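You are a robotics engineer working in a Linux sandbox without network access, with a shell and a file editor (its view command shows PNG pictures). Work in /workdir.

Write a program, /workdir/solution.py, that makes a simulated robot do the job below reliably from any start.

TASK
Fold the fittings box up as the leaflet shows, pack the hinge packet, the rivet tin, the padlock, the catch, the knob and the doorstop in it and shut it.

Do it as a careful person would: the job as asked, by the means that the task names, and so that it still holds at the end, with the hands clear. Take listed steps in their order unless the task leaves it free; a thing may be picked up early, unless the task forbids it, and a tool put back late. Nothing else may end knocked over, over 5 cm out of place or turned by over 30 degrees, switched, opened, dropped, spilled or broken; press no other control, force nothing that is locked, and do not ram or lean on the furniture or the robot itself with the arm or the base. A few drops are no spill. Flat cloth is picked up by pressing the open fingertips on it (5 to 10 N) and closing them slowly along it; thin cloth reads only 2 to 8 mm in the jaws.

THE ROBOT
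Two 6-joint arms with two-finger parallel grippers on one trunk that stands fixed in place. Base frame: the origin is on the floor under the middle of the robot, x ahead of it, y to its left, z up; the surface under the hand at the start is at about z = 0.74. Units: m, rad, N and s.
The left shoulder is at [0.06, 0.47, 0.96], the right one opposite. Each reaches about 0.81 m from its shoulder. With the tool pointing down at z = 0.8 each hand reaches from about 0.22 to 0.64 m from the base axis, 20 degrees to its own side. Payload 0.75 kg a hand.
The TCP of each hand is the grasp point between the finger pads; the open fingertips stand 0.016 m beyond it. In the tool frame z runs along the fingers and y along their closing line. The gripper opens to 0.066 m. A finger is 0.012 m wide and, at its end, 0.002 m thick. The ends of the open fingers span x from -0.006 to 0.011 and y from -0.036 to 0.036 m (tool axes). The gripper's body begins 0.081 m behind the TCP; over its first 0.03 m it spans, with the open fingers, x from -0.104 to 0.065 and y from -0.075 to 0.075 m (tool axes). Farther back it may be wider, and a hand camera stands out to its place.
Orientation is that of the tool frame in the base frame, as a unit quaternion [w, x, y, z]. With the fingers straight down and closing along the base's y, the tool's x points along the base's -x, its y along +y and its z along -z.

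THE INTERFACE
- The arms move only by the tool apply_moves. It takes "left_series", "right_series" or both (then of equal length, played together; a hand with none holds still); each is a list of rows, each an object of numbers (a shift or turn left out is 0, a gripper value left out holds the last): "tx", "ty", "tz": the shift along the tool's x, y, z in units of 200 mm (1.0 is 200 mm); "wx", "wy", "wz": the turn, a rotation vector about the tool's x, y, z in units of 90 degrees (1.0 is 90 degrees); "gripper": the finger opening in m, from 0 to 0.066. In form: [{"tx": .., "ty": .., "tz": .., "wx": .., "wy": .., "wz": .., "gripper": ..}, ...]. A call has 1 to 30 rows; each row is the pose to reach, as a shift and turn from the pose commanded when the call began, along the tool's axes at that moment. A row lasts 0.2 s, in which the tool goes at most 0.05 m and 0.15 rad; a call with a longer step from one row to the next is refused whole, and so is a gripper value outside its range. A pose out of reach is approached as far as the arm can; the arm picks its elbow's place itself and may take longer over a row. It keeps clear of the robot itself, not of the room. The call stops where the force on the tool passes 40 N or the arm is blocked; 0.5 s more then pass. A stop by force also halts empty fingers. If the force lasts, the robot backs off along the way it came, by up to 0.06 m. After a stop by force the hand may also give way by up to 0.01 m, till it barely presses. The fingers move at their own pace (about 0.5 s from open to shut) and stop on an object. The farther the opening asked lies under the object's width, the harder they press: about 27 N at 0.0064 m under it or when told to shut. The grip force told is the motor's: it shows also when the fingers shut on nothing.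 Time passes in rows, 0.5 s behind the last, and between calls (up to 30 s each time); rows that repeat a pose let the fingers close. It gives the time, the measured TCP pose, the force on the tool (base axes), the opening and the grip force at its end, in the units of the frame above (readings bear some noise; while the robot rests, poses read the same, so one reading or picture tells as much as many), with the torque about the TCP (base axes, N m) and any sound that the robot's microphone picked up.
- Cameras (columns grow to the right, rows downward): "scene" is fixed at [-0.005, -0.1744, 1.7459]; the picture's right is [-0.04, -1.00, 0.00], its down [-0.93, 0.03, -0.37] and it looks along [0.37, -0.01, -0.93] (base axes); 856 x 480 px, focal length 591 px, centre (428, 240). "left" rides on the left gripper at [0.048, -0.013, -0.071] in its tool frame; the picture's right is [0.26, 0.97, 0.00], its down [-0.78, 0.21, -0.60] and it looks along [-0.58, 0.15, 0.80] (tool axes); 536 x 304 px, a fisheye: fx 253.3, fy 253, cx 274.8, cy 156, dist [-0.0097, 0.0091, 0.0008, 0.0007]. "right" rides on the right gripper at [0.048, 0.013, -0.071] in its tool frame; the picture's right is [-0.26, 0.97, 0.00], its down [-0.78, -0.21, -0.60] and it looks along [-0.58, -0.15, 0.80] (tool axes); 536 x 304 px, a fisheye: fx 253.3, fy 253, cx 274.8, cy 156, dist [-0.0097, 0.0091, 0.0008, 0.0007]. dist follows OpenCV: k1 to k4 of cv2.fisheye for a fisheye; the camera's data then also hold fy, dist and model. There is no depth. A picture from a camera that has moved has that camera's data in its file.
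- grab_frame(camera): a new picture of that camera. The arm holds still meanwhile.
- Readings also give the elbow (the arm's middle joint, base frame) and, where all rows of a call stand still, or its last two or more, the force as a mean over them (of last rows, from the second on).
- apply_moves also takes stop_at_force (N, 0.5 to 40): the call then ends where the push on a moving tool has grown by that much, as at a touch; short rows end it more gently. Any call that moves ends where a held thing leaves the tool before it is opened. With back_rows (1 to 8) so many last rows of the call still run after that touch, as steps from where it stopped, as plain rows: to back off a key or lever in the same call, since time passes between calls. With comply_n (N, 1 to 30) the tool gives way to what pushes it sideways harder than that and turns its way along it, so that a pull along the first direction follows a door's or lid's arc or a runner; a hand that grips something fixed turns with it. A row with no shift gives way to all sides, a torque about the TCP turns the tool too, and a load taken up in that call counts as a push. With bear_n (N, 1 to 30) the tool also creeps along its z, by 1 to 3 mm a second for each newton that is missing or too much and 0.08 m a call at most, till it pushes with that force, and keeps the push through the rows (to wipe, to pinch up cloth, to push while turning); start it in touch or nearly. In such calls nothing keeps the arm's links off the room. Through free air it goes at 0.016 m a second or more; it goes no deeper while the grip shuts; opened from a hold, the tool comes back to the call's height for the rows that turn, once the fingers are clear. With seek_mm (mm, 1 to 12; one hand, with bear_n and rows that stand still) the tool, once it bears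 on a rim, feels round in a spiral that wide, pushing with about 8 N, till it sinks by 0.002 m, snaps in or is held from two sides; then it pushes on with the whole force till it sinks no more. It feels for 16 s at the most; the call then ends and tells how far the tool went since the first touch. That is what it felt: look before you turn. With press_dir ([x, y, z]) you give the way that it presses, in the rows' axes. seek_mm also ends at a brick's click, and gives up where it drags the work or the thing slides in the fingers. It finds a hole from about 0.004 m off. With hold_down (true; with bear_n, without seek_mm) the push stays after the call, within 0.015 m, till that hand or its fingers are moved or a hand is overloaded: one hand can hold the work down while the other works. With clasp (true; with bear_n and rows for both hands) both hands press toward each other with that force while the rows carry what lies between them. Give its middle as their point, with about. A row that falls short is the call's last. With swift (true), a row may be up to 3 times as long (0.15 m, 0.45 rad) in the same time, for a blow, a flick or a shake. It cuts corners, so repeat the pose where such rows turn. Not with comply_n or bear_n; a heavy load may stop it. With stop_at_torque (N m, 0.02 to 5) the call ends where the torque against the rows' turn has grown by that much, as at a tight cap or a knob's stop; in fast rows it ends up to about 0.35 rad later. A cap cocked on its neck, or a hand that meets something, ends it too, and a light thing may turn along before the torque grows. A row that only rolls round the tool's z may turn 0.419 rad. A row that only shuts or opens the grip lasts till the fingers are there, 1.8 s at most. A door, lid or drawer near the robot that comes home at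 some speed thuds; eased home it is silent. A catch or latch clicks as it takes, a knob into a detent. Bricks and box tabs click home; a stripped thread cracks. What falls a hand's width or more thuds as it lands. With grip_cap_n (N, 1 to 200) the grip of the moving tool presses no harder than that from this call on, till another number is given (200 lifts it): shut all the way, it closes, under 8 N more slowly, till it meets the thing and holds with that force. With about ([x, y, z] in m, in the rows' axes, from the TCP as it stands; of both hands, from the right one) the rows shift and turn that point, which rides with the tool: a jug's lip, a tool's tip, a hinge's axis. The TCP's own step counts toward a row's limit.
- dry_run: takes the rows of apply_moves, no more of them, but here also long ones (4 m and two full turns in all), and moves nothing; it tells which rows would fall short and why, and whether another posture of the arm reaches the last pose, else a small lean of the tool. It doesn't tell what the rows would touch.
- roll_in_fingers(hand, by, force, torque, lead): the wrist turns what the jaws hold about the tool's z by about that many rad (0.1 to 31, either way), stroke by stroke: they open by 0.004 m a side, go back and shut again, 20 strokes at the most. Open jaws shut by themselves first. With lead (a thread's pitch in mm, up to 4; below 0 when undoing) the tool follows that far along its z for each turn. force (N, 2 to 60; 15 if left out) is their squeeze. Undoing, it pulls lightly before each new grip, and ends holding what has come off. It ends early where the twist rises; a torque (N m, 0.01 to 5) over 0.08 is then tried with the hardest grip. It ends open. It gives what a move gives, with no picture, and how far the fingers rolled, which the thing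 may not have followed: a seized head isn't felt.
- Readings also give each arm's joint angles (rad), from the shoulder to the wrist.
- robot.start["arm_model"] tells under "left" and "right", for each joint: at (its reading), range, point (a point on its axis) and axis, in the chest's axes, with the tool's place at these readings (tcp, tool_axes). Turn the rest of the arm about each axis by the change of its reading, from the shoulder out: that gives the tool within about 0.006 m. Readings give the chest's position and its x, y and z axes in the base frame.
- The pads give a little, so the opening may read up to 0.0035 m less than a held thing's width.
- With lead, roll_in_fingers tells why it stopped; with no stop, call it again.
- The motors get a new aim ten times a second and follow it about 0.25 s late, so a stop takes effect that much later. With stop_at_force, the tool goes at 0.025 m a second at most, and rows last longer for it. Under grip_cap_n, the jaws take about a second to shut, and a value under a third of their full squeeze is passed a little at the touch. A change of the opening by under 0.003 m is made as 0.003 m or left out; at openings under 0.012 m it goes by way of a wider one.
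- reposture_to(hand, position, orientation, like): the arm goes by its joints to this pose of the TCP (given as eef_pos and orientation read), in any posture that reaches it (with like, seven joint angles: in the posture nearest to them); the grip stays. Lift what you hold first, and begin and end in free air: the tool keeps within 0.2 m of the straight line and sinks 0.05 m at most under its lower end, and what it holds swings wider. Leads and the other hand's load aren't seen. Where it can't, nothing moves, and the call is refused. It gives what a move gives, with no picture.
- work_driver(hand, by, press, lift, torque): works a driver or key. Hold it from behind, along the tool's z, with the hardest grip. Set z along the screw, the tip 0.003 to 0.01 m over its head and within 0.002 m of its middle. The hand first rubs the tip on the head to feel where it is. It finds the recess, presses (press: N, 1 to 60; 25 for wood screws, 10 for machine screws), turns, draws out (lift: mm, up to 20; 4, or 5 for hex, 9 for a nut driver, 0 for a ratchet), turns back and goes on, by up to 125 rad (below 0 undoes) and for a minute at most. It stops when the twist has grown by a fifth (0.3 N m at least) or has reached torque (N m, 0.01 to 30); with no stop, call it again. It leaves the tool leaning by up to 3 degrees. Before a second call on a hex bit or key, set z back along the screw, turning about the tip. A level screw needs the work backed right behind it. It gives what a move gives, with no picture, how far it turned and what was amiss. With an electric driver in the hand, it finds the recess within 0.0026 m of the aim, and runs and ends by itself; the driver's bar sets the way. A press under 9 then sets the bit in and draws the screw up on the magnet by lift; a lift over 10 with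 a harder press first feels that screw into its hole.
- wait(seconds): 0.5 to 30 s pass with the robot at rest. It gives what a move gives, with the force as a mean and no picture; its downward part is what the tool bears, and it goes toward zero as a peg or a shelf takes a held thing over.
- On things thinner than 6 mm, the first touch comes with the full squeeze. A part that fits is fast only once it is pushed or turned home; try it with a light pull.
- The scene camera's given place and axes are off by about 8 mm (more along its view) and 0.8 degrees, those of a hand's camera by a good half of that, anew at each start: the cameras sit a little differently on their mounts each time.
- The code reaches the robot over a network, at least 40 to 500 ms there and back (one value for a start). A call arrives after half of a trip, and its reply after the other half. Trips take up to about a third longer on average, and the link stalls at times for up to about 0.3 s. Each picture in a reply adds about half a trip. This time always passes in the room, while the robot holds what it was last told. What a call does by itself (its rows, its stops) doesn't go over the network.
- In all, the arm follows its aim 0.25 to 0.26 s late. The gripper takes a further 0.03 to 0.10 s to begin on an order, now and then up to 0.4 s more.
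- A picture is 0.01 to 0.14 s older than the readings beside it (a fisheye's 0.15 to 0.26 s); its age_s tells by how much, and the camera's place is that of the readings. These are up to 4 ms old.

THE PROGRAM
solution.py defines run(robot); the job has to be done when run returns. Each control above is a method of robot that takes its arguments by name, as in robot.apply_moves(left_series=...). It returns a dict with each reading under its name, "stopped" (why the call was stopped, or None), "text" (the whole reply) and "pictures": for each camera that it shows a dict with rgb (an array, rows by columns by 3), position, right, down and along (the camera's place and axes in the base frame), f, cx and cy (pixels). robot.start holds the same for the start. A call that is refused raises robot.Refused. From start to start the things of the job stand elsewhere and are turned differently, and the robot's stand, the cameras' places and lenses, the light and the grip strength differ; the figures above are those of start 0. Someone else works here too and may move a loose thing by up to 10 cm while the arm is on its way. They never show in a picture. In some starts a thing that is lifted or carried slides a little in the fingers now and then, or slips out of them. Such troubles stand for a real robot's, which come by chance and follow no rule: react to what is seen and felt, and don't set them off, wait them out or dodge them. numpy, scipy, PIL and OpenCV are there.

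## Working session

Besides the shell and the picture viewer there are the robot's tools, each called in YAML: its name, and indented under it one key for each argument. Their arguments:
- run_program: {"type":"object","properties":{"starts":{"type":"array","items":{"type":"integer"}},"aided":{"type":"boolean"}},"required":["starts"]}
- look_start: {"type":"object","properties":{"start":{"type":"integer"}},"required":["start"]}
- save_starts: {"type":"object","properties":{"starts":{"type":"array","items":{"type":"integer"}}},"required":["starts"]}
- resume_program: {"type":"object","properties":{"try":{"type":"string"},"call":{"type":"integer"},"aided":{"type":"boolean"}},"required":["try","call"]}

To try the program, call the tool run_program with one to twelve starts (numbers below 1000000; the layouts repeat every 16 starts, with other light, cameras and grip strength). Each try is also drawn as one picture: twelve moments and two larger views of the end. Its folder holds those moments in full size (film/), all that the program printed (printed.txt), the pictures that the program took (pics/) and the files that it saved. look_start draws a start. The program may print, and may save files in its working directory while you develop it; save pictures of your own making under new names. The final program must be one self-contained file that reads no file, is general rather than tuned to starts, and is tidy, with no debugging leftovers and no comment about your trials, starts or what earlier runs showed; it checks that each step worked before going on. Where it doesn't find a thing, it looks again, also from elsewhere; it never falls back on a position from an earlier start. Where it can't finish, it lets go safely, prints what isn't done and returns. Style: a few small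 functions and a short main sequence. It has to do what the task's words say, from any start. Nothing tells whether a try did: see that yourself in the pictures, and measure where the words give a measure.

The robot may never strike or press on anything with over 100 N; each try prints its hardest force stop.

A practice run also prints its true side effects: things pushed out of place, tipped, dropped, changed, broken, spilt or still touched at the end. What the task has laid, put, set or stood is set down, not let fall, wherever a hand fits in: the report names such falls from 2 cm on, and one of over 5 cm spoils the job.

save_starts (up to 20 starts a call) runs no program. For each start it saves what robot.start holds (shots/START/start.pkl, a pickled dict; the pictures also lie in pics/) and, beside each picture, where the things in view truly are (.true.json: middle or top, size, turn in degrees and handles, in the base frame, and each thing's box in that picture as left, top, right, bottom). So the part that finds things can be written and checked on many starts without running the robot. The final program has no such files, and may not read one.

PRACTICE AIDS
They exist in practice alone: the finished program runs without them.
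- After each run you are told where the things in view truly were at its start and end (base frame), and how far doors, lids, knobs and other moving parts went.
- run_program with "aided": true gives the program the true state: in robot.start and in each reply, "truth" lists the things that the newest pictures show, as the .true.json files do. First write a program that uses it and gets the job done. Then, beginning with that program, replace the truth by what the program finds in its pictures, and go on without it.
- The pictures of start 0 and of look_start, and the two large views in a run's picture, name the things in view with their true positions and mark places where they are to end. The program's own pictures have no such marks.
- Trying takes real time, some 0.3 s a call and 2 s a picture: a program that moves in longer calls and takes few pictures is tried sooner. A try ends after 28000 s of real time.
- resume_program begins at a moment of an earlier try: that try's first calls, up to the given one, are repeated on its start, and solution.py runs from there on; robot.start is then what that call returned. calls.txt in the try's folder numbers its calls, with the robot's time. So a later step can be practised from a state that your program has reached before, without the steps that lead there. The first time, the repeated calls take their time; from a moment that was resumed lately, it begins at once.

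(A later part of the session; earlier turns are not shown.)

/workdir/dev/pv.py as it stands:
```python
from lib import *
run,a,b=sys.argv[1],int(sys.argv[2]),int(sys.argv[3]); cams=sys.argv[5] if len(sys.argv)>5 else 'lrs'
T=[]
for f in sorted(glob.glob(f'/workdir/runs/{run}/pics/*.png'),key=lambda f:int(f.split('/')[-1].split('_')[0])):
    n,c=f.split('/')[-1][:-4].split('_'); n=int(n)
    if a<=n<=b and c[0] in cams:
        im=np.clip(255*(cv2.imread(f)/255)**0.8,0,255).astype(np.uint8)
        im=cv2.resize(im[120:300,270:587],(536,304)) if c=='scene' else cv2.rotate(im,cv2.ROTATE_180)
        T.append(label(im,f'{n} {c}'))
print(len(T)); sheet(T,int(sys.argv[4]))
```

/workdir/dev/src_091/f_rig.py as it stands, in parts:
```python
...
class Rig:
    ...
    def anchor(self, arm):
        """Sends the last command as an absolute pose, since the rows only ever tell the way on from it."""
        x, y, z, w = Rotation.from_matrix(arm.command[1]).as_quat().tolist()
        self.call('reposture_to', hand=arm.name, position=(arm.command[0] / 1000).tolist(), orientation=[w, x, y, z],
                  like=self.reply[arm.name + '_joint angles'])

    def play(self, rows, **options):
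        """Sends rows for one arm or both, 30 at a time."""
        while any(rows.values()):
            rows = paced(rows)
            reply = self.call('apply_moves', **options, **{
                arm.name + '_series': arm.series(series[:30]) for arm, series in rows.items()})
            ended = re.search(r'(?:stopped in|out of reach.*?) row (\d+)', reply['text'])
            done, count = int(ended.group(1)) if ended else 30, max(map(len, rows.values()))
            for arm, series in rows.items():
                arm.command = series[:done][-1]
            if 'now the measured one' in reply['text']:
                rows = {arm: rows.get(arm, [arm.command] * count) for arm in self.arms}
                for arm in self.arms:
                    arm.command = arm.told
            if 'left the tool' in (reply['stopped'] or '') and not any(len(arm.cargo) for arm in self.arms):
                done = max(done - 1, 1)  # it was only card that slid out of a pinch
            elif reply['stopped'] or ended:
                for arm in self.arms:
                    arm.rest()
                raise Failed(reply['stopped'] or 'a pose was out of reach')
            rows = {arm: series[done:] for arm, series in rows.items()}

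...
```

View /workdir/tmp/a.png

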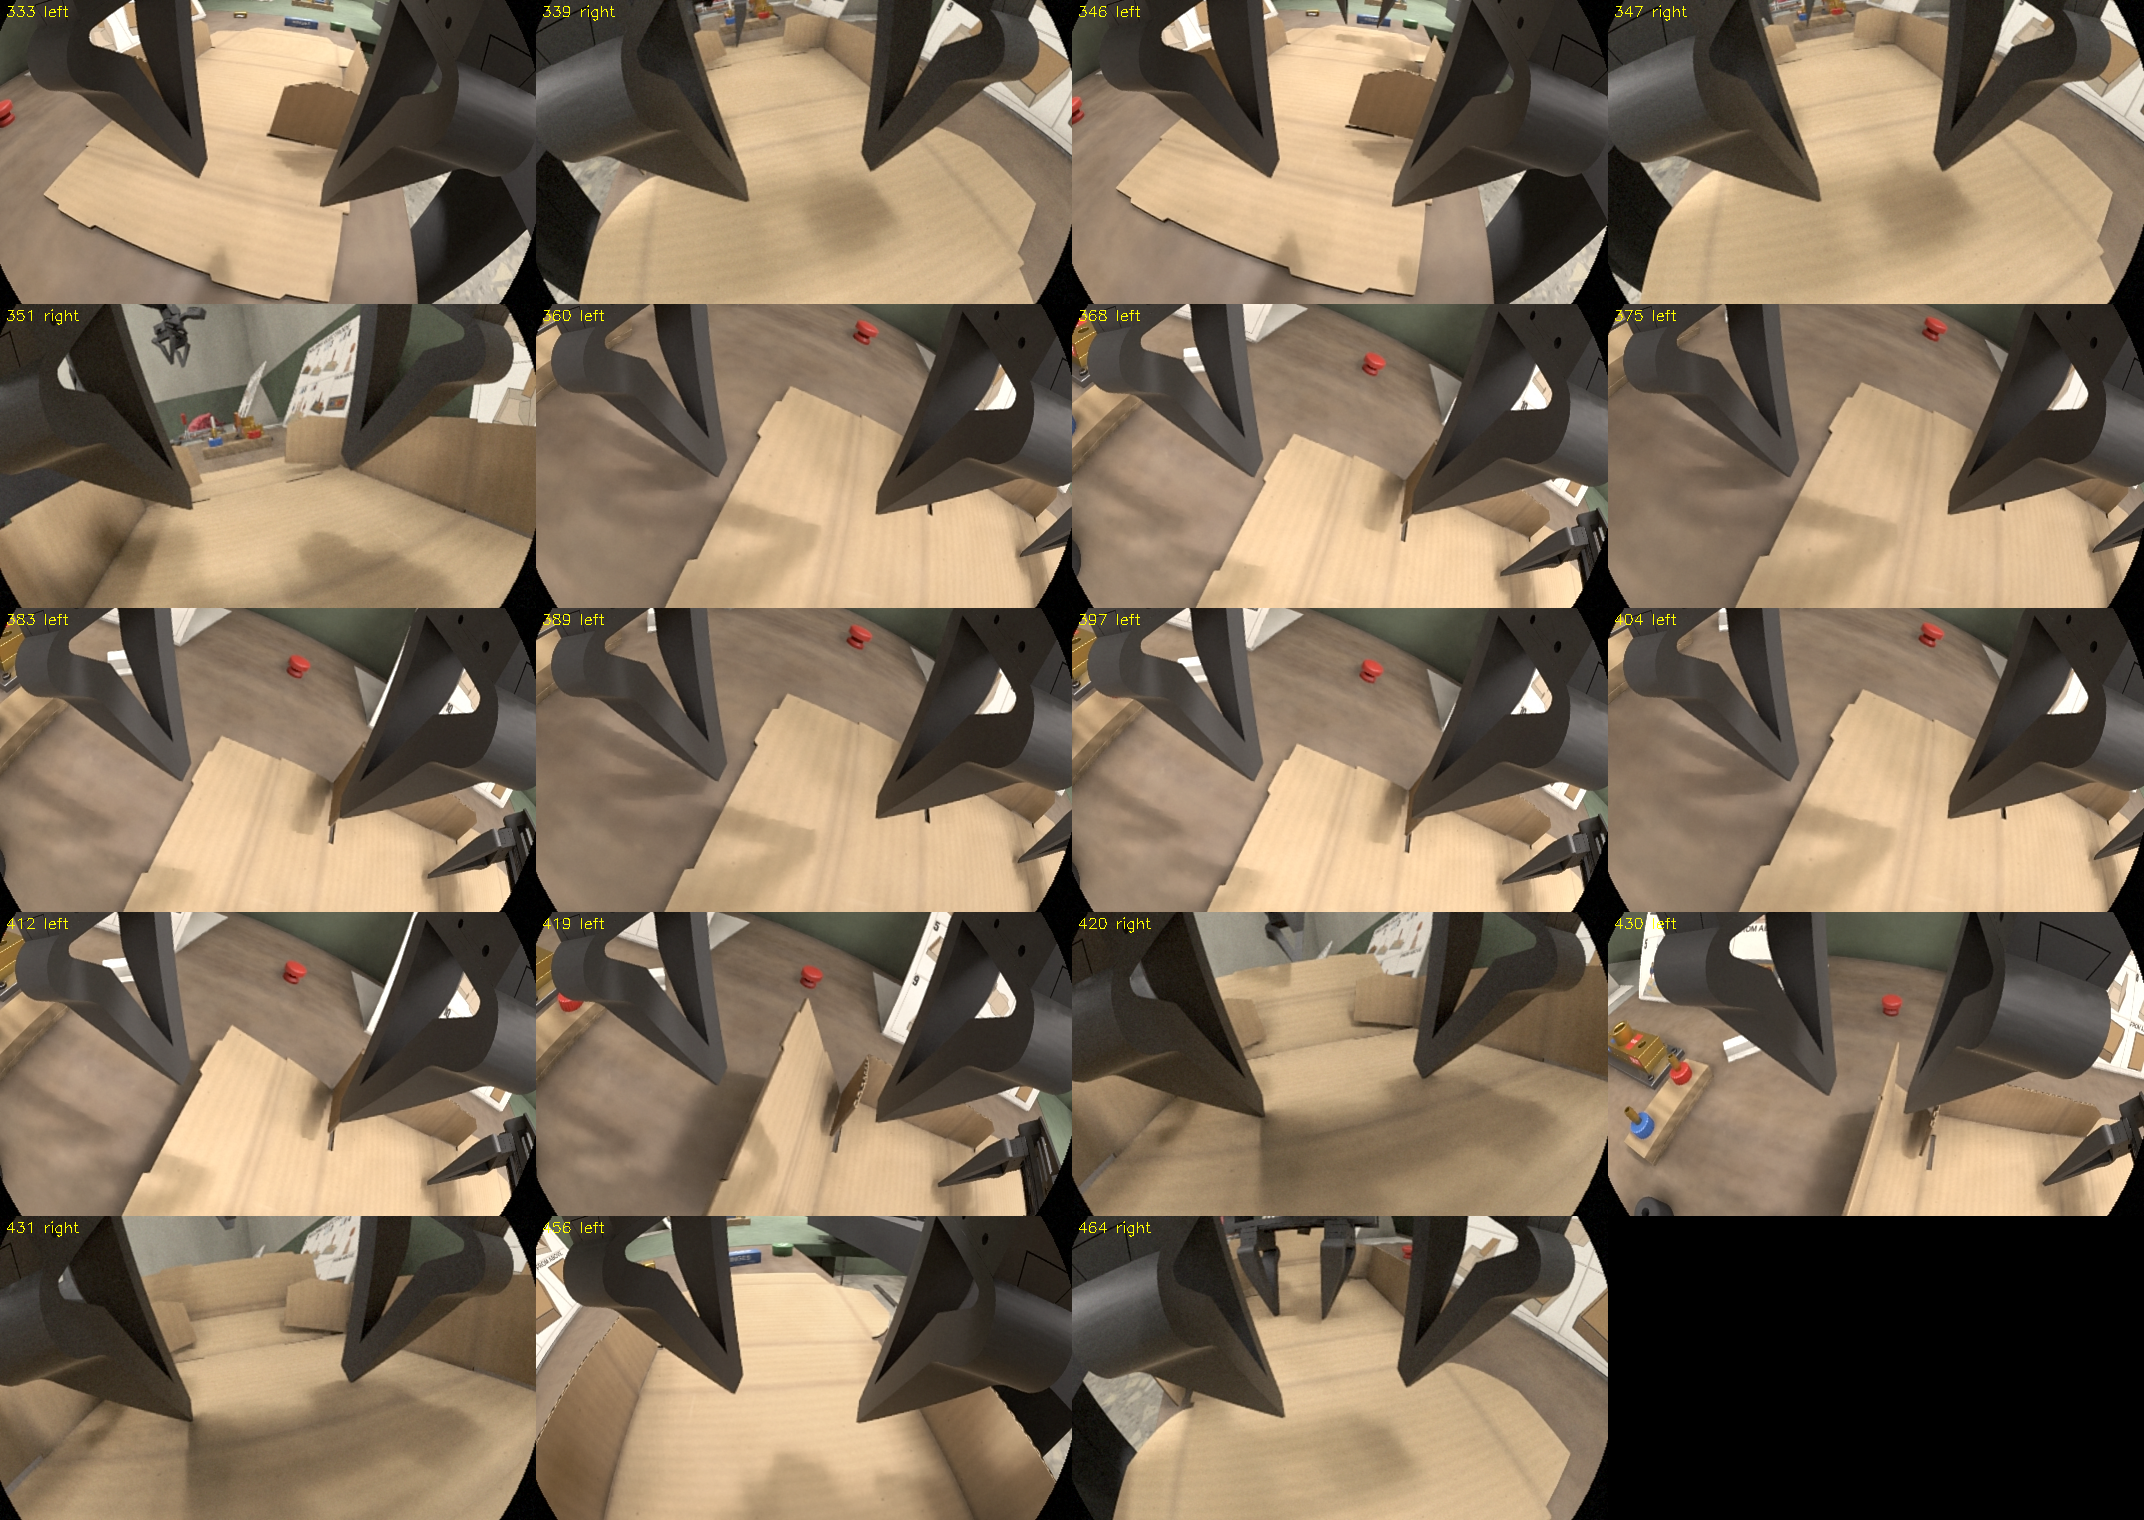

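```bash
cd /workdir; for r in runs/089_* runs/090_*; do echo -n "$(basename $r) "; grep -h "look lr bend.* F=\|look lr prefold_wall" $r/log.txt | sed -E 's/^[0-9]+ t[0-9]+ look lr //; s/ +/ /g; s/ (fbe|nbe|ffe|nfe|fs|ns)=[^ ]*//g' | tr '\n' '|'; grep -h "state 85" $r/log.txt | head -1 | sed -E 's/.*\] (F=[0-9]+ T=[0-9]+( I=[0-9]+)?).* l(\[[^]]*\]e\[[^]]*\]).*/\1 \3/; s/ +/ /g'; done; cat runs/091_start1014/calls.txt | awk '$1>=330' | grep -v grab_frame | tr '\n' ';' | sed 's/apply_moves/m/g; s/reposture_to/R/g; s/ s / /g' | cut -c1-1500; cd dev; python3 pv.py 091_start1014 300 420 4 lrs
```

```text
089_start63 bend 0.38 [396 39 -1] [-4.8 2.9 0.9] F=54/49 T=0/8|prefold_wall 0.33 [396 39 -1] [-4.9 2.8 0.5] F=35/35 T=49/46 I=-2/1|F=79 T=66 I=5 [-3 93 57]e[-1 2 -3]
089_start72 bend 0.40 [395 42 -1] [ 1.8 -3.1 -0.6] F=52/51|prefold_wall 0.32 [395 42 -1] [ 1.6 -3.2 -0.5] F=37/36 T=48/47 I=-2/1|F=77 T=69 I=4 [ 7 87 58]e[ 1 3 -1]
089_start75 bend 0.35 [389 38 -1] [ 1.3 -2.4 -0.1] F=53/51|prefold_wall 0.31 [392 36 -1] [ 3.7 -3.8 0.1] F=34/33 T=49/49 I=-1/1|F=78 T=69 I=4 [ 9 84 59]e[1 1 0]
089_start76 bend 0.41 [393 38 -1] [-3.8 0.7 -0.5] F=51/49|prefold_wall 0.33 [394 36 0] [-3.1 -0.7 -0.5] F=37/36 T=45/44 I=-4/1|F=77 T=65 I=5 [ 4 88 58]e[ 2 2 -1]
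089_start77 bend 0.37 [397 43 0] [-4. 4.5 1.1] F=54/50 T=0/7|prefold_wall 0.35 [398 43 0] [-3. 4.4 1. ] F=35/34 T=50/49 I=-2/2|F=76 T=69 I=4 [ 0 96 58]e[ 0 5 -1]
089_start78 bend 0.37 [394 39 -1] [-0.1 1.9 0.1] F=52/49 T=0/6|prefold_wall 0.33 [393 40 -1] [-0.5 2.8 0.1] F=34/33 T=50/49 I=-2/1|F=73 T=73 I=4 [ 6 94 58]e[ 3 3 -1]
089_start79 bend 0.37 [399 34 -3] [-3.5 2.9 0.4] F=52/50|prefold_wall 0.33 [399 34 -3] [-2.9 2.7 0.4] F=35/34 T=49/46 I=-2/2|F=78 T=67 I=4 [ 2 93 58]e[ 1 3 -1]
089_start80 bend 0.41 [393 37 0] [ 1.9 -2.4 -0.1] F=52/51|prefold_wall 0.36 [393 36 0] [ 2.4 -1.9 -0.1] F=35/35 T=49/47 I=-2/2|F=77 T=68 I=5 [ 8 89 57]e[ 1 4 -2]
089_start81 bend 0.38 [395 40 0] [ 4.5 -7.4 -0.2] F=52/51|prefold_wall 0.34 [396 39 0] [ 5.2 -8.3 -0.1] F=35/35 T=50/48 I=-2/1|F=78 T=68 I=4 [ 9 82 57]e[-1 3 -2]
089_start82 bend 0.40 [394 37 -1] [ 1.8 -2.3 -0.3] F=52/50|prefold_wall 0.36 [394 36 -1] [ 1.5 -3.3 -0.1] F=36/35 T=49/48 I=-1/2|F=77 T=68 I=4 [10 88 58]e[ 3 4 -1]
089_start83 bend 0.34 [394 37 -1] [-4. 2.4 -0.9] F=52/51|prefold_wall 0.29 [394 37 0] [-3.6 1.3 -0.5] F=38/37 T=47/48 I=-2/2|F=73 T=70 I=4 [ 4 92 59]e[3 3 0]
089_start84 bend 0.41 [395 40 0] [ 4. 5. -0.4] F=52/51|prefold_wall 0.36 [396 39 0] [ 5. 4.4 -0.3] F=34/33 T=48/46 I=-3/1|F=78 T=67 I=5 [ 9 94 58]e[-1 3 -1]
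090_start63 bend 0.38 [398 36 -2] [-5.2 3.6 0.4] F=51/50|prefold_wall 0.31 [398 35 -2] [-5.1 4.2 0.4] F=36/34 T=47/47 I=-2/1|F=74 T=70 I=4 [-1 96 57]e[ 1 5 -2]
090_start72 bend 0.40 [392 38 -1] [ 1.3 -3.8 -1. ] F=52/51|prefold_wall 0.32 [390 49 -1] [-0.8 7.8 -0.9] F=38/36 T=43/48 I=18/2|F=68 T=72 I=4 [ 5 99 56]e[ 0 4 -3]
090_start76 bend 0.41 [395 36 -1] [-1.7 -0.4 0. ] F=52/47 T=0/10|prefold_wall 0.35 [396 35 -1] [-1.1 -0.2 0.1] F=33/33 T=50/47 I=-3/1|F=75 T=70 I=4 [ 4 89 58]e[ 1 3 -2]
090_start81 bend 0.39 [394 37 0] [ 4.6 -6.7 0. ] F=52/51|prefold_wall 0.33 [394 36 0] [ 4.9 -8. 0.2] F=36/35 T=50/49 I=-1/2|F=75 T=72 I=4 [10 83 57]e[ 1 4 -2]
090_start85 bend 0.36 [392 38 -1] [-1.6 -8.4 -0.7] F=53/50|prefold_wall 0.29 [392 47 -1] [-2.4 2.5 -0.6] F=38/34 T=53/49 I=4/2|F=71 T=71 I=4 [ 6 91 59]e[3 1 0]
090_start86 bend 0.37 [390 33 -2] [-8.1 1.4 0.1] F=52/51|prefold_wall 0.31 [391 32 -2] [-6.2 1.4 0.3] F=34/33 T=50/48 I=-2/1|F=76 T=71 I=4 [ 0 91 57]e[ 2 3 -2]
090_start87 bend 0.38 [395 39 -1] [ 4.2 -2.3 -0.5] F=52/51|prefold_wall 0.33 [396 38 -1] [ 4.7 -2.6 -0. ] F=37/35 T=49/49 I=-3/2|F=72 T=74 I=4 [12 88 59]e[3 3 0]
090_start88 bend 0.38 [394 40 -1] [ 0.5 -3.2 -0.8] F=52/51|prefold_wall 0.30 [395 39 -1] [ 0.8 -3.8 -0.8] F=38/36 T=48/47 I=-3/1|F=80 T=68 I=4 [ 9 87 56]e[ 2 4 -3]
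090_start89 bend 0.33 [396 42 -1] [ 1.8 1.6 -0.1] F=53/50|prefold_wall 0.28 [396 41 -1] [ 2.1 1.2 -0.1] F=33/32 T=50/50 I=-1/2|F=76 T=73 I=4 [ 5 90 57]e[-2 2 -2]
090_start90 bend 0.35 [395 39 -1] [ 1.2 -0.3 -0.8] F=52/50|prefold_wall 0.27 [394 45 -1] [-0.3 5.6 -0.6] F=31/37 T=59/47 I=5/2|F=70 T=68 I=4 [ 8 97 60]e[3 4 1]
090_start91 bend 0.34 [395 42 -1] [ 1.7 -0.9 -0.6] F=51/50|prefold_wall 0.30 [396 42 0] [ 3.2 -2.1 0. ] F=35/34 T=49/48 I=-3/1|F=76 T=70 I=4 [ 8 89 58]e[ 1 3 -1]
090_start92 bend 0.39 [396 45 0] [-2.8 -1.9 -0.3] F=53/50 T=0/6|prefold_wall 0.32 [397 45 0] [-2.4 -2.3 -0.4] F=37/35 T=44/43 I=-4/1|F=76 T=70 I=4 [ 4 86 58]e[ 1 2 -1]
330 697.8 m;331 699.2 m;332 701.2 m;333 703.0 m;334 704.3 m;335 707.5 m;336 709.4 m;337 713.3 m;338 715.3 m;339 716.9 m;340 718.6 m;341 720.2 m;342 721.9 m;343 727.1 m;344 732.2 m;345 733.3 R;346 734.2 R;348 744.2 m;350 747.9 m;352 753.1 m;353 757.1 m;355 760.8 m;357 778.7 m;359 780.2 m;360 781.9 m;361 782.9 m;362 788.0 m;363 790.0 m;364 791.3 m;365 793.4 m;366 794.7 m;367 796.0 m;368 799.2 m;369 801.1 m;370 805.0 m;371 807.0 m;372 808.6 m;373 810.3 m;374 811.9 m;375 813.6 m;376 818.8 m;377 823.8 m;378 824.8 R;379 825.8 R;381 836.2 m;383 839.8 m;385 845.3 m;386 849.2 m;388 852.9 m;390 871.6 m;392 873.2 m;393 874.9 m;394 875.9 m;395 881.0 m;396 882.0 m;397 882.9 m;398 884.8 m;399 886.1 m;400 888.2 m;401 889.7 m;402 891.1 m;403 894.2 m;404 896.1 m;405 900.1 m;406 902.1 m;407 903.6 m;408 905.3 m;409 907.1 m;410 908.8 m;411 914.0 m;412 918.9 m;413 920.0 R;414 921.0 R;416 930.9 m;418 934.6 m;420 939.7 m;421 943.7 m;423 947.4 m;425 968.7 m;427 970.2 m;428 972.1 m;429 973.1 m;430 978.3 m;431 979.2 m;432 980.1 m;433 981.2 m;434 983.2 m;435 984.5 m;436 986.5 m;437 988.1 m;438 989.6 m;439 992.7 m;440 994.7 m;441 998.6 m;442 1000.6 m;443 1002.2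 m;444 1003.9 m;445 1005.4 m;446 1007.2 m;447 1012.4 m;448 1017.3 m;449 1018.4 R;450 1019.3 R;452 1029.5 m;454 1033.2 m;456 1038.4 m;457 1042.3 m;459 1046.1 m;461 1065.4 m;463 1066.9 m;464 1068.7 m;465 1069.6 m;466 1074.8 m;467 1075.8 m;468 1077.7 m;469 1079.0 m;470 1081.1 m;471 1082.4 m;472 1083.7 m;473 1086.8 m;474 1088.8 m;475 1092.7 m;476 1094
18
```

View /workdir/tmp/a.png

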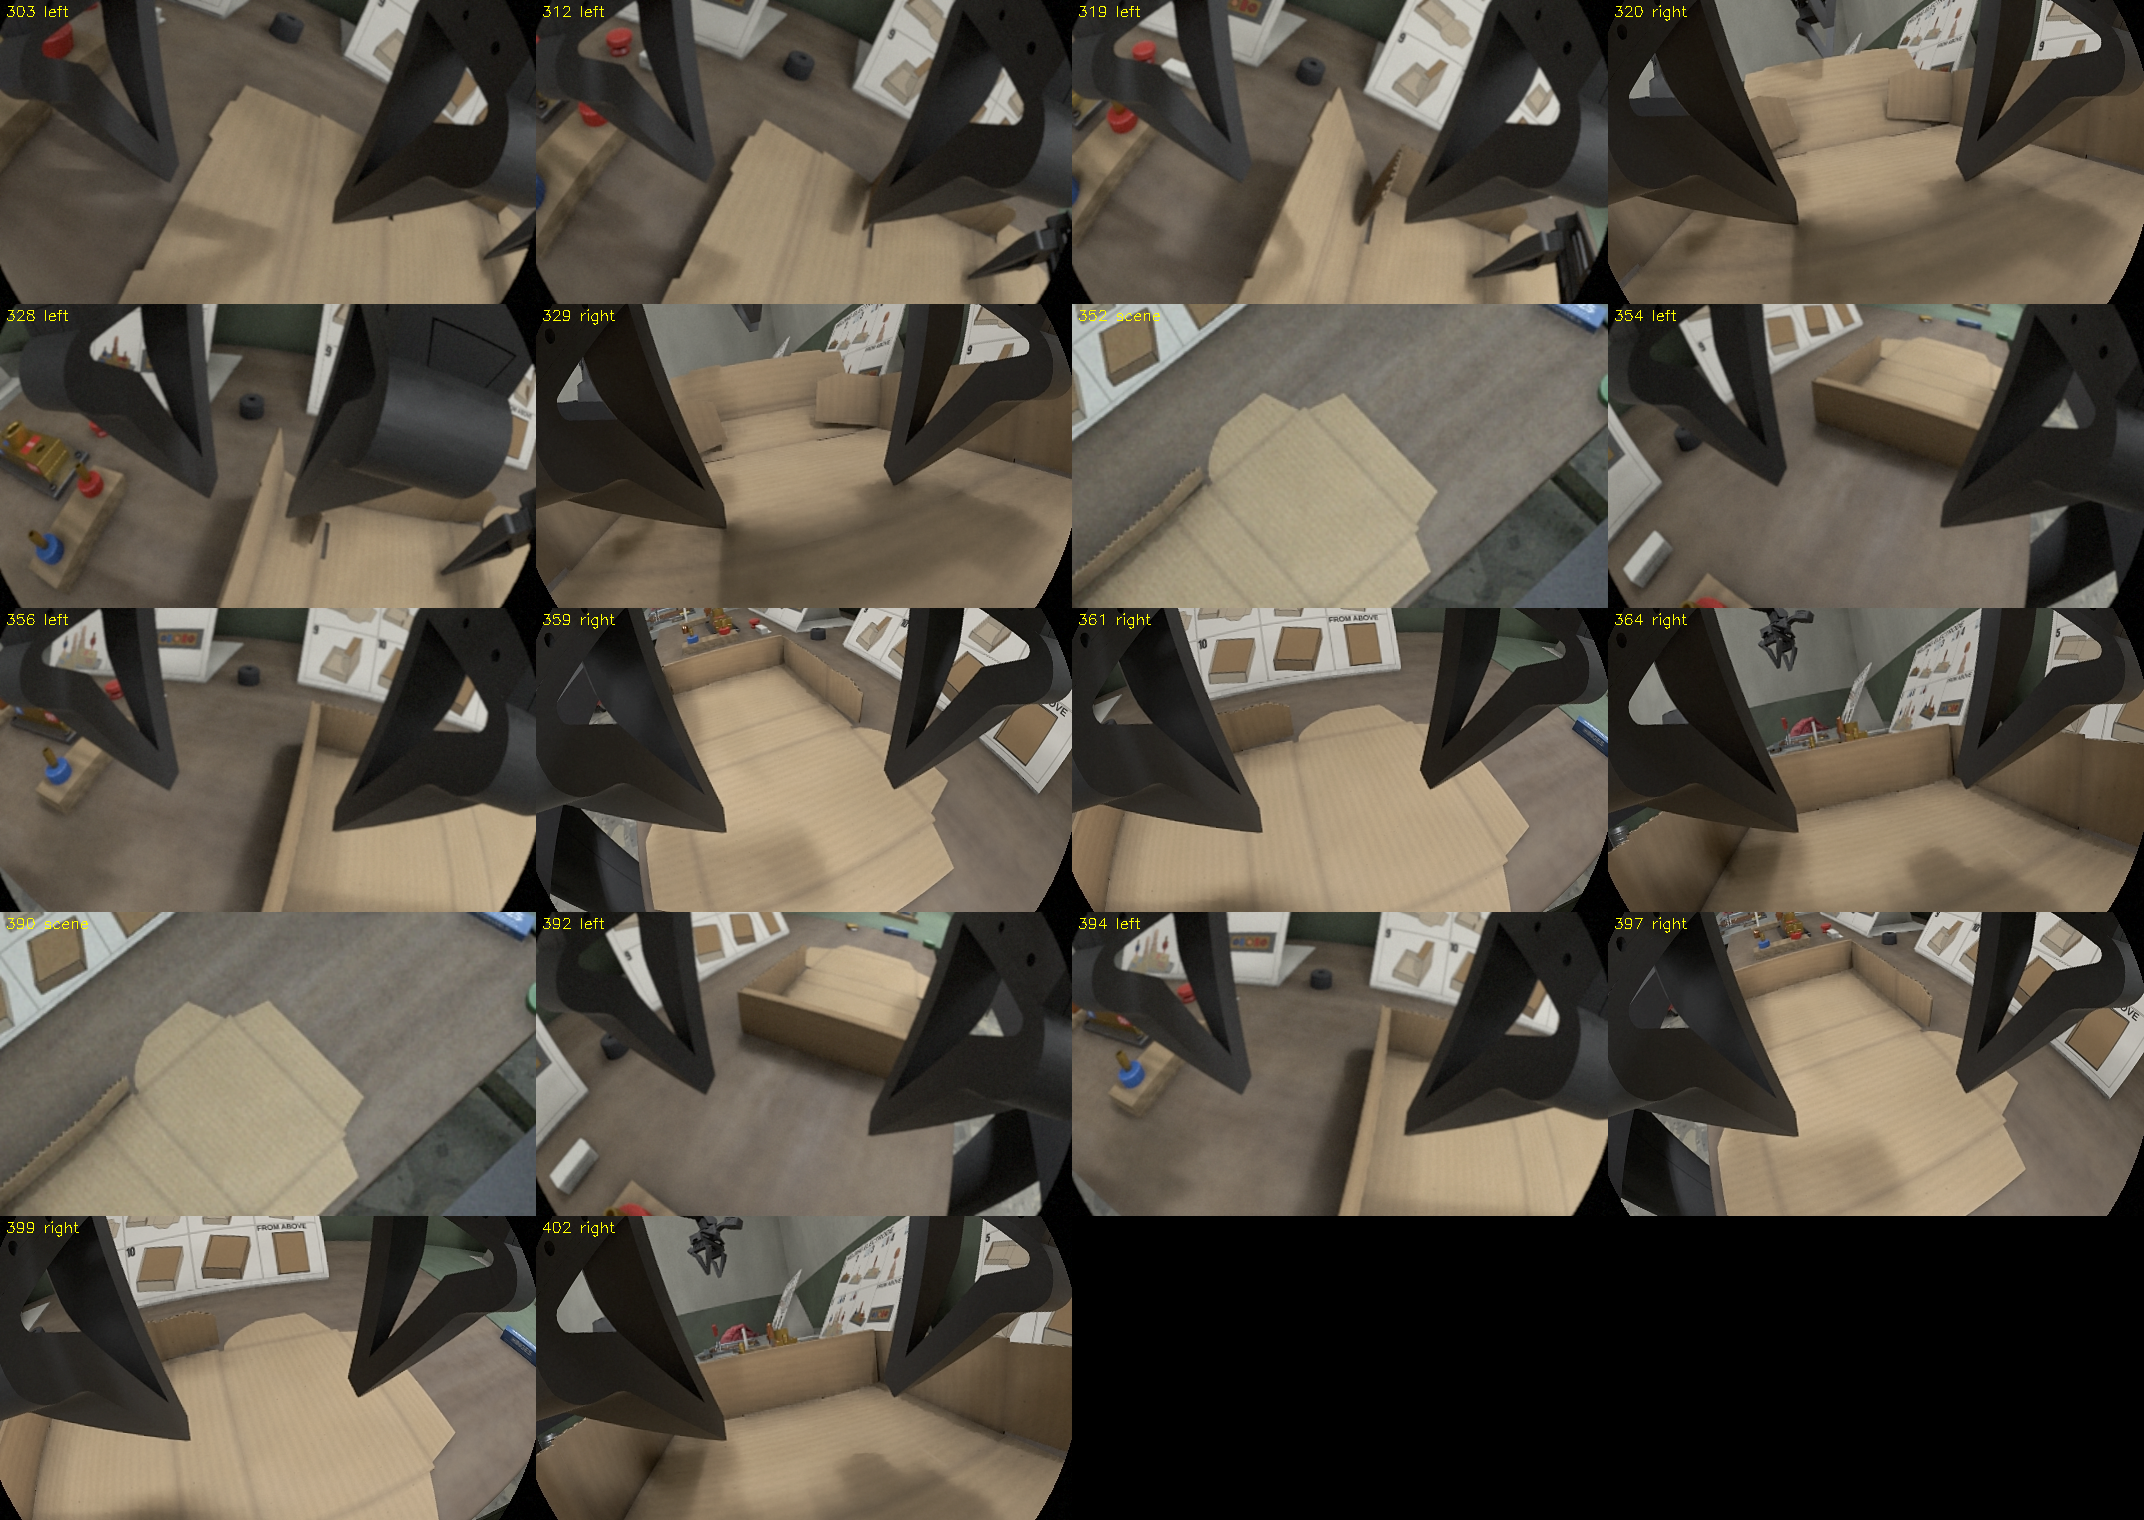

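```bash
cd /workdir; ls; wc -l src/*.py; cat src/i_fold.py
```

```text
dev
pics
runs
shots
solution.py
src
start0
tmp
   70 src/a_geom.py
  147 src/b_box.py
  163 src/c_view.py
  170 src/d_arm.py
  215 src/e_find.py
  154 src/f_rig.py
  204 src/g_job.py
  157 src/h_carry.py
  319 src/i_fold.py
  212 src/j_lid.py
  143 src/k_main.py
 1954 total
# ---------------------------------------------------------------- holding and dragging the box

class Hold(namedtuple('Hold', 'spot azimuth lean width push', defaults=(90, 45, 40, (0, 0, -19)))):
    """How a hand presses on the box. At azimuth 90 its fingers lean toward the other arm."""

    def goal(self, box, arm):
        return at(box, self.spot, tool(-self.azimuth * arm.side, self.lean), self.width)


ON_BASE = Hold((0, -5, 3))
BEHIND_BASE = Hold((0, -55, 3), width=OPEN)
ON_LID = Hold((0, -155, 3))
ON_FRONT_WALL = Hold((0, 70.5, 55), push=(0, -3, -15))
UNDER_FLAP = ON_FRONT_WALL._replace(lean=58)
INSIDE_BACK = BEHIND_BASE._replace(lean=22)


def let_go(job, *arms):
    """Takes the hands off the box."""
    arms = [arm for arm in arms or job.arms if arm.holding]
    for arm in arms:
        arm.holding, arm.steady = None, False
    if arms:
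        paths = [[arm.goal.eased(), arm.goal.raised(25)] for arm in arms]
        job.move(arms[0], *paths[0], also=paths[1] if paths[1:] else ())


def press(job, arm, how, firmly=False):
    """Sets a hand's fingertips on the box."""
    job.travel(arm, how.goal(job.box, arm).raised(35))
    job.look(arm)
    goal = how.goal(job.box, arm)
    job.move(arm, goal.raised(6))
    job.settle(arm, 3)
    job.move(arm, goal, goal.pushing(job.box.axes @ how.push * 0.75), step=3)
    arm.holding, arm.steady, arm.sense = how, firmly, arm.sense * (not firmly)
    job.move(arm, goal.pushing(job.box.axes @ how.push))


def hold(job, arm, how):
    """Holds the box down with one hand, anew if the fingertips have slid toward an edge of the wall they are on."""
    miss = (arm.tip - how.goal(job.box, arm).tip) @ job.box.axes
    if arm.holding != how or how.spot[2] > 10 and norm(miss[1:]) > 4.5:
        let_go(job)
        press(job, arm, how, firmly=True)


def light_hold(job, arm, spots, place):
    """The hold on one of some spots that has the most reach and room both where the box is and at another place."""
    def spare(how, box):
        q, ease = arm.solve(how.goal(box, arm))
        balls, card = arm.balls(q, how.width), box.surface()
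        distances = cKDTree(np.vstack([job.solids, card[card[:, 2] > BENCH + 6]])).query(balls[:, :3])[0]
        return min(ease, (distances - balls[:, 3]).min(), headroom(balls)[balls[:, 3] > 30].min() - 20, 30)

    holds = [Hold((*spot, 3), azimuth, lean, 50, (0, 0, -8))
             for spot, azimuth, lean in product(spots, (90, 60, 120), (15, 30, 45))]
    return max(holds, key=lambda how: min(spare(how, job.box), spare(how, Box(*place, job.box.angles))))


def drag(job, place):
    """Slides the box over the bench to a place, with both hands pressed lightly on it."""
    def miss():
        return norm((job.box.place - place) * (1.2, 0.8, 3))

    def path(arm):
        start = arm.goal
        goals = [Goal(stage.point(job.box.local(start.tip)), stage.axes @ job.box.axes.T @ start.axes, *start[2:])
                 for stage in (Box(*p) for p in np.linspace(job.box.place, place, 5))]
        return [goal.pushing(3.6 * unit(goals[-1].tip - start.tip)) for goal in goals]

    def finish(arm):
        end = arm.goal
        return [end._replace(tip=end.tip + (end.tip - arm.tip) * (1, 1, 0)), end.eased()]

    for tolerance in (10, 10, 13, 16):
        if miss() < tolerance:
            return
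        let_go(job)
        front = [(0, 105), (-50, 155)] if job.box.angle('front') < 5 else [(0, 10), (0, -30)]
        for arm, spots in zip(job.arms, (front, [(0, -200), (-30, -230), (30, -230), (50, -165)])):
            press(job, arm, light_hold(job, arm, spots, place))
        job.move(job.left, *path(job.left), also=path(job.right), step=12, turn=0.05)
        dbg(state='dragged')
        job.move(job.left, *finish(job.left), also=finish(job.right))
        job.box = Box(*place, job.box.angles)
        let_go(job)
        job.look(*job.arms, shift=12)
    if miss() > 20:
        raise Failed('the box does not slide into place')


# ---------------------------------------------------------------- folding

def spring(length, angle, lever):
    """The force with which a hinge of some length resists being bent."""
    return 1.08 * length * np.radians(max(min(angle, 21), 0.45 * angle)) / lever


class Crease:
    """A panel that lies flat, and the poses in which one fingertip bends it up from behind its free edge."""

    def __init__(self, name, point, reach, length, azimuth, lean, force, scoop=7):
        self.name, self.point, self.reach, self.length = name, vec(*point, SKIN), reach, length
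        self.axis, self.upright = vec(*PANELS[name].axis, 0), tool(azimuth, lean)
        self.outward, self.force, self.scoop = np.cross(UP, self.axis), force, scoop
        self.finger = np.sign(self.upright[:, 1] @ self.outward)

    def axes(self, tilt):
        return rotation(-self.axis * np.radians(tilt)) @ self.upright

    def turned(self, angle):
        return rotation(self.axis * np.radians(angle))

    def goal(self, box, angle, beyond=0, depth=0, behind=1.5, inward=0, lift=0):
        """The finger at the panel's edge, or beyond it, or some depth down its back, pushing inward and lifting."""
        tilt, turn = np.interp(angle, (50, 100), (self.scoop, 25)), self.turned(angle)
        p = self.point + turn @ (self.outward * (self.reach + beyond) - UP * behind)
        p -= depth * self.turned(max(angle, 94 - tilt)) @ self.outward
        return at(box, vec(*p[:2], max(p[2], 0)), self.axes(tilt), OPEN - 36 * ramp(angle, 95, 135), self.finger,
                  turn @ (UP * lift - self.outward * inward))


SIDES = Crease('far side', (96.4, 15), 51.4, 141, -90, 30, 10), Crease('near side', (-96.4, 15), 51.4, 141, -90, 12, 12)
FRONT = Crease('front', (0, 74.1), 105.9, 195, 0, 8, 9, 18)
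FLAP = Crease('flap', (0, -263.3), 42.8, 175, 0, 8, 13)


def pry(job, arm, crease, force):
    """Presses a fingertip against a flat panel's edge and lifts the panel by it, so that it stays off the bench."""
    def goal(angle, **options):
        return crease.goal(job.box, angle, **options)

    def braced(angle, share=1):
        return held.pushing(job.box.axes @ crease.outward * 0.55 * share * force * np.cos(np.radians(angle)))

    def lift(*angles):
        job.move(arm, *(goal(a, behind=1, inward=force, lift=spring(crease.length, a, crease.reach) + 2)
                        for a in angles), also=[braced(a) for a in angles], step=30, hold=6)

    held = job.other(arm).rebase()
    job.travel(arm, goal(0, beyond=5).raised(25))
    job.move(arm, goal(0, beyond=5).raised(7))
    job.settle(arm, 1)
    job.look(arm)
    job.box.angles[crease.name] = 1
    job.move(arm, goal(0, beyond=4).raised(3), goal(0, beyond=4, lift=-4), step=2)
    arm.steady = True
    for share in (0.5, 0.8, 1):
        job.move(arm, goal(0, inward=share * force, lift=-4), also=[braced(0, share)], step=2)
        dbg(state=f'lean{share}')
        if share < 1:  # where the finger has got to tells best where the edge is
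            job.box.place[:2] += (arm.tip - arm.goal.tip)[:2]
            held = held._replace(tip=job.other(arm).tip)
    arm.steady = False
    lift(4, 8, 12, 16, 20)
    dbg(state='20')
    lift(23, 26, 29, 32)
    dbg(state='pried')
    job.move(arm, goal(32), goal(32, beyond=15), also=[held])
    job.look(arm, scan={crease.name: range(1, 32, 6)})


def bend(job, arm, crease, end, dwell):
    """Bends a raised panel over to an angle and keeps it there a while, so that the card takes a set."""
    def pushed(a):
        lift = spring(crease.length, a, crease.reach - 14) * (1 - 0.4 * ramp(a, 90, 150)) + 6 * ramp(a, 150, 172)
        return crease.goal(job.box, a, depth=14, inward=150 / crease.reach * ramp(a, 80, 40), lift=lift)

    start = job.box.angle(crease.name)
    job.travel(arm, crease.goal(job.box, max(start - 12, 30), beyond=15))
    job.settle(arm, 2)
    job.move(arm, crease.goal(job.box, max(start - 12, min(start, 30)), beyond=6, depth=14), step=15)
    job.move(arm, *map(pushed, np.linspace(start, end, int((end - start) / 10) + 2)), step=15)
    job.wait(dwell)
    dbg(state='bent')
    arm.bias, rest = np.zeros(6), 0.58 * end
    job.move(arm, *(crease.goal(job.box, a, depth=14) for a in np.linspace(end, rest - 18, 8)))
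    job.move(arm, arm.goal.raised(35))
    if crease in SIDES:  # an upright wall is best seen from inside
        job.move(arm, at(job.box, crease.point - 80 * crease.outward + (0, 25, 85), tool(-90, 30)))
    ears = {name: (-5,) for name, panel in PANELS.items() if panel.parent == crease.name and 'ear' in name}
    job.look(*job.arms, scan={crease.name: (start, *rest + np.arange(-28, 15, 7)), **ears})


def fold(job, arm, how, crease, end, dwell, least):
    """Creases a panel, while the other hand holds the box, until it stands at some least angle by itself."""
    hold(job, job.other(arm), how)
    job.unsure, bends = {crease.name: ANY_ANGLE}, 0
    for tries in range(10):
        angle = job.box.angle(crease.name)
        if angle >= least - 4 * max(bends - 1, 0):
            return
        if crease.reach * np.radians(angle) < 7:
            pry(job, arm, crease, crease.force * (1, 1.1, 0.9)[tries % 3])
        else:
            bend(job, arm, crease, min(end + 6 * bends, 172), dwell)
            bends += 1
    raise Failed(f'the {crease.name} does not stay up')


def ear_goal(box, name, angle, width=12, above=0, off=1.5, force=0):
    """The narrowly open fingers astride an ear's end, one of them against its outer face."""
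    su, sv = (1 if 'far' in name else -1), (1 if 'front' in name else -1)
    p, axes = box.on(name, (su * (118.4 + above), sv * 119.7, -off), {name: angle})
    down, along, normal = -su * axes[:, 0], axes[:, 1], axes[:, 2]
    if su > 0:  # on the far side the hand leans away from the leaflet
        out = vec(0.7, -0.7 * sv, 0)
        down = unit(down + 0.22 * (out @ along) * along + 0.18 * max(out @ normal, 0) * normal)
    x = unit(sv * (along - down * (along @ down)))
    return Goal(box.point(p + normal * width / 2), box.axes @ vec(x, np.cross(down, x), down).T, width,
                box.axes @ normal * force)


def fold_ear(job, arm, how, name, end, least):
    """Swings an ear of a standing side wall in, until it stays at some least angle."""
    def goal(*arguments, **options):
        return ear_goal(job.box, name, *arguments, **options)

    hold(job, job.other(arm), how)
    job.unsure = {name: range(-44, 112, 9)}
    for _ in range(3):
        start = job.box.angle(name)
        if start >= least:
            return
        job.travel(arm, goal(start, 30, above=45, off=15))
        job.settle(arm, 2)
        job.look(arm, scan={name: (start, start - 14, start - 28)})
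        start = job.box.angle(name)
        job.move(arm, goal(start, 30, off=15), goal(start, off=5))
        angles = np.linspace(start, end, int((end - start) / 7.5) + 1)
        job.move(arm, *(goal(a, force=spring(60, a, 48)) for a in angles), step=15, turn=0.14)
        job.wait(6)
        dbg(state='bent')
        arm.bias, rest = np.zeros(6), 0.58 * end
        job.move(arm, *map(goal, np.linspace(end, rest, 6)), goal(rest, 24, off=12), goal(rest, 24, above=60, off=12),
                 turn=0.14)
        job.look(*job.arms, scan={name: (start, -20, -40, -60, *rest + np.arange(-28, 15, 7))})
        end += 5
    if job.box.angle(name) < least - 2:
        raise Failed(f'the {name} does not stay in')


def prefold_wall(job):
    """Takes the half raised front wall between the fingers and turns them, which bends its two upper hinges."""
    def goal(front, tilt, width=8, reach=48, off=2):
        p, _ = job.box.on('front', (0, 74.1 + reach, off), {'front': front})
        return at(job.box, p, FRONT.axes(tilt), width, -FRONT.finger)

    arm, front = job.left, job.box.angle('front')
    hold(job, job.right, BEHIND_BASE)
    job.unsure = dict.fromkeys(('front', 'top', 'inner'), ANY_ANGLE)
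    job.travel(arm, goal(front, 90 - front, 30, 125, 15))
    job.move(arm, goal(front, 90 - front, 30, off=15), goal(front, 90 - front, off=4))
    job.move(arm, *(goal(front + (20 - front) * t, 90 - front + (front - 123) * t) for t in np.linspace(0.2, 1, 5)))
    job.settle(arm, 2)
    job.wait(6)
    dbg(state='bent')
    arm.bias = np.zeros(6)
    job.move(arm, goal(30, -10), goal(40, 0), goal(40, 0, 30, off=10))
    job.move(arm, arm.goal.raised(80))
    job.look(*job.arms, scan={'front': (35, 49), 'top': (50,), 'inner': (3, 18, 33)})


def roll_wall(job):
    """Rolls the inner wall over the ears and down inside, while the other finger pushes the front wall upright."""
    def goal(front, roll, reach=38, off=0, astride=False):
        angles = {'front': front, 'top': min(roll, 90), 'inner': max(roll - 90, 0)}
        p, axes = job.box.on('inner', (0, 131.9 + reach, -SKIN - off), angles)
        tilt = 20 * ramp(roll, 160, 110)
        width = (77 + 33 / np.tan(np.radians(front)) - p[1]) / np.cos(np.radians(tilt)) if astride else OPEN
        return at(job.box, (0, *p[1:]), FRONT.axes(tilt), min(width, OPEN), -FRONT.finger, 2 * axes[:, 2])

    arm, front, roll = job.left, job.box.angle('front'), job.box.angle('top') + job.box.angle('inner')
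    hold(job, job.right, BEHIND_BASE)
    job.unsure = dict.fromkeys(('front', 'top', 'inner'), ANY_ANGLE)
    if front < 75:
        first, *later = np.maximum([(66, 87), (70, 102), (75, 112)], [(front, roll + more) for more in (8, 12, 18)])
        job.travel(arm, goal(front, roll, 30, 20).raised(20))
        job.move(arm, goal(front, roll, 30, 20))
        job.settle(arm, 2)
        job.move(arm, *(goal(*way) for way in np.linspace((front, roll, 30), (*first, 38), 5)), step=15)
        dbg(state='85')
        job.move(arm, *(goal(*way) for way in later), step=10)
    else:
        job.travel(arm, goal(front, min(roll, 150), astride=True).raised(60))
        job.settle(arm, 2)
        job.move(arm, goal(front, min(roll, 150), astride=True), step=10)
    roll = np.clip(roll + 18, 112, 150)
    job.move(arm, *(goal(max(a, front), roll, astride=True) for a in (75, 82, 90)), step=5)
    dbg(state='112')
    job.move(arm, *(goal(90, max(a, roll), astride=True) for a in (120, 135, 150, 160)), step=10)
    dbg(state='160')


def seat_tabs(job):
    """Pinches the inner wall against the front wall and drags it down till its tabs click or it goes no further."""
    def goal(v, z, width, push=0):
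        return at(job.box, (0, v, z), FRONT.axes(0), width, push=(0, 0, push))

    arm, clicks, slides = job.left, job.clicks, 0
    for _ in range(4):
        if job.clicks >= clicks + 2 or slides == 2 or arm.width > 38:
            break
        low = goal(62, 9, 33, -2) if arm.width > 15 else goal(70, 11, 18)  # only a low pinch makes the tabs slide
        job.grip(arm, low.width, 3, grip_cap_n=200)
        job.move(arm, low, step=3)
        dbg(state='low')
        z = job.box.local(arm.tip)[2]
        job.move(arm, goal(70, z, low.width), goal(70, z, 12), goal(76, z, 0, 3), hold=8)
        dbg(state='pinched')
        if arm.width < 10.5:
            job.move(arm, goal(76, z, 0, -18), hold=2)
            job.move(arm, goal(76, z - 2, 0, -18), hold=15, grip_cap_n=10)
            slides += job.box.local(arm.tip)[2] < z - 4
            dbg(state='dragged')
    job.move(arm, goal(70, 15, max(arm.width + 10, 30)), hold=3, grip_cap_n=200)
    job.move(arm, arm.goal.raised(90))
    return job.clicks >= clicks + 2 or slides == 2
```

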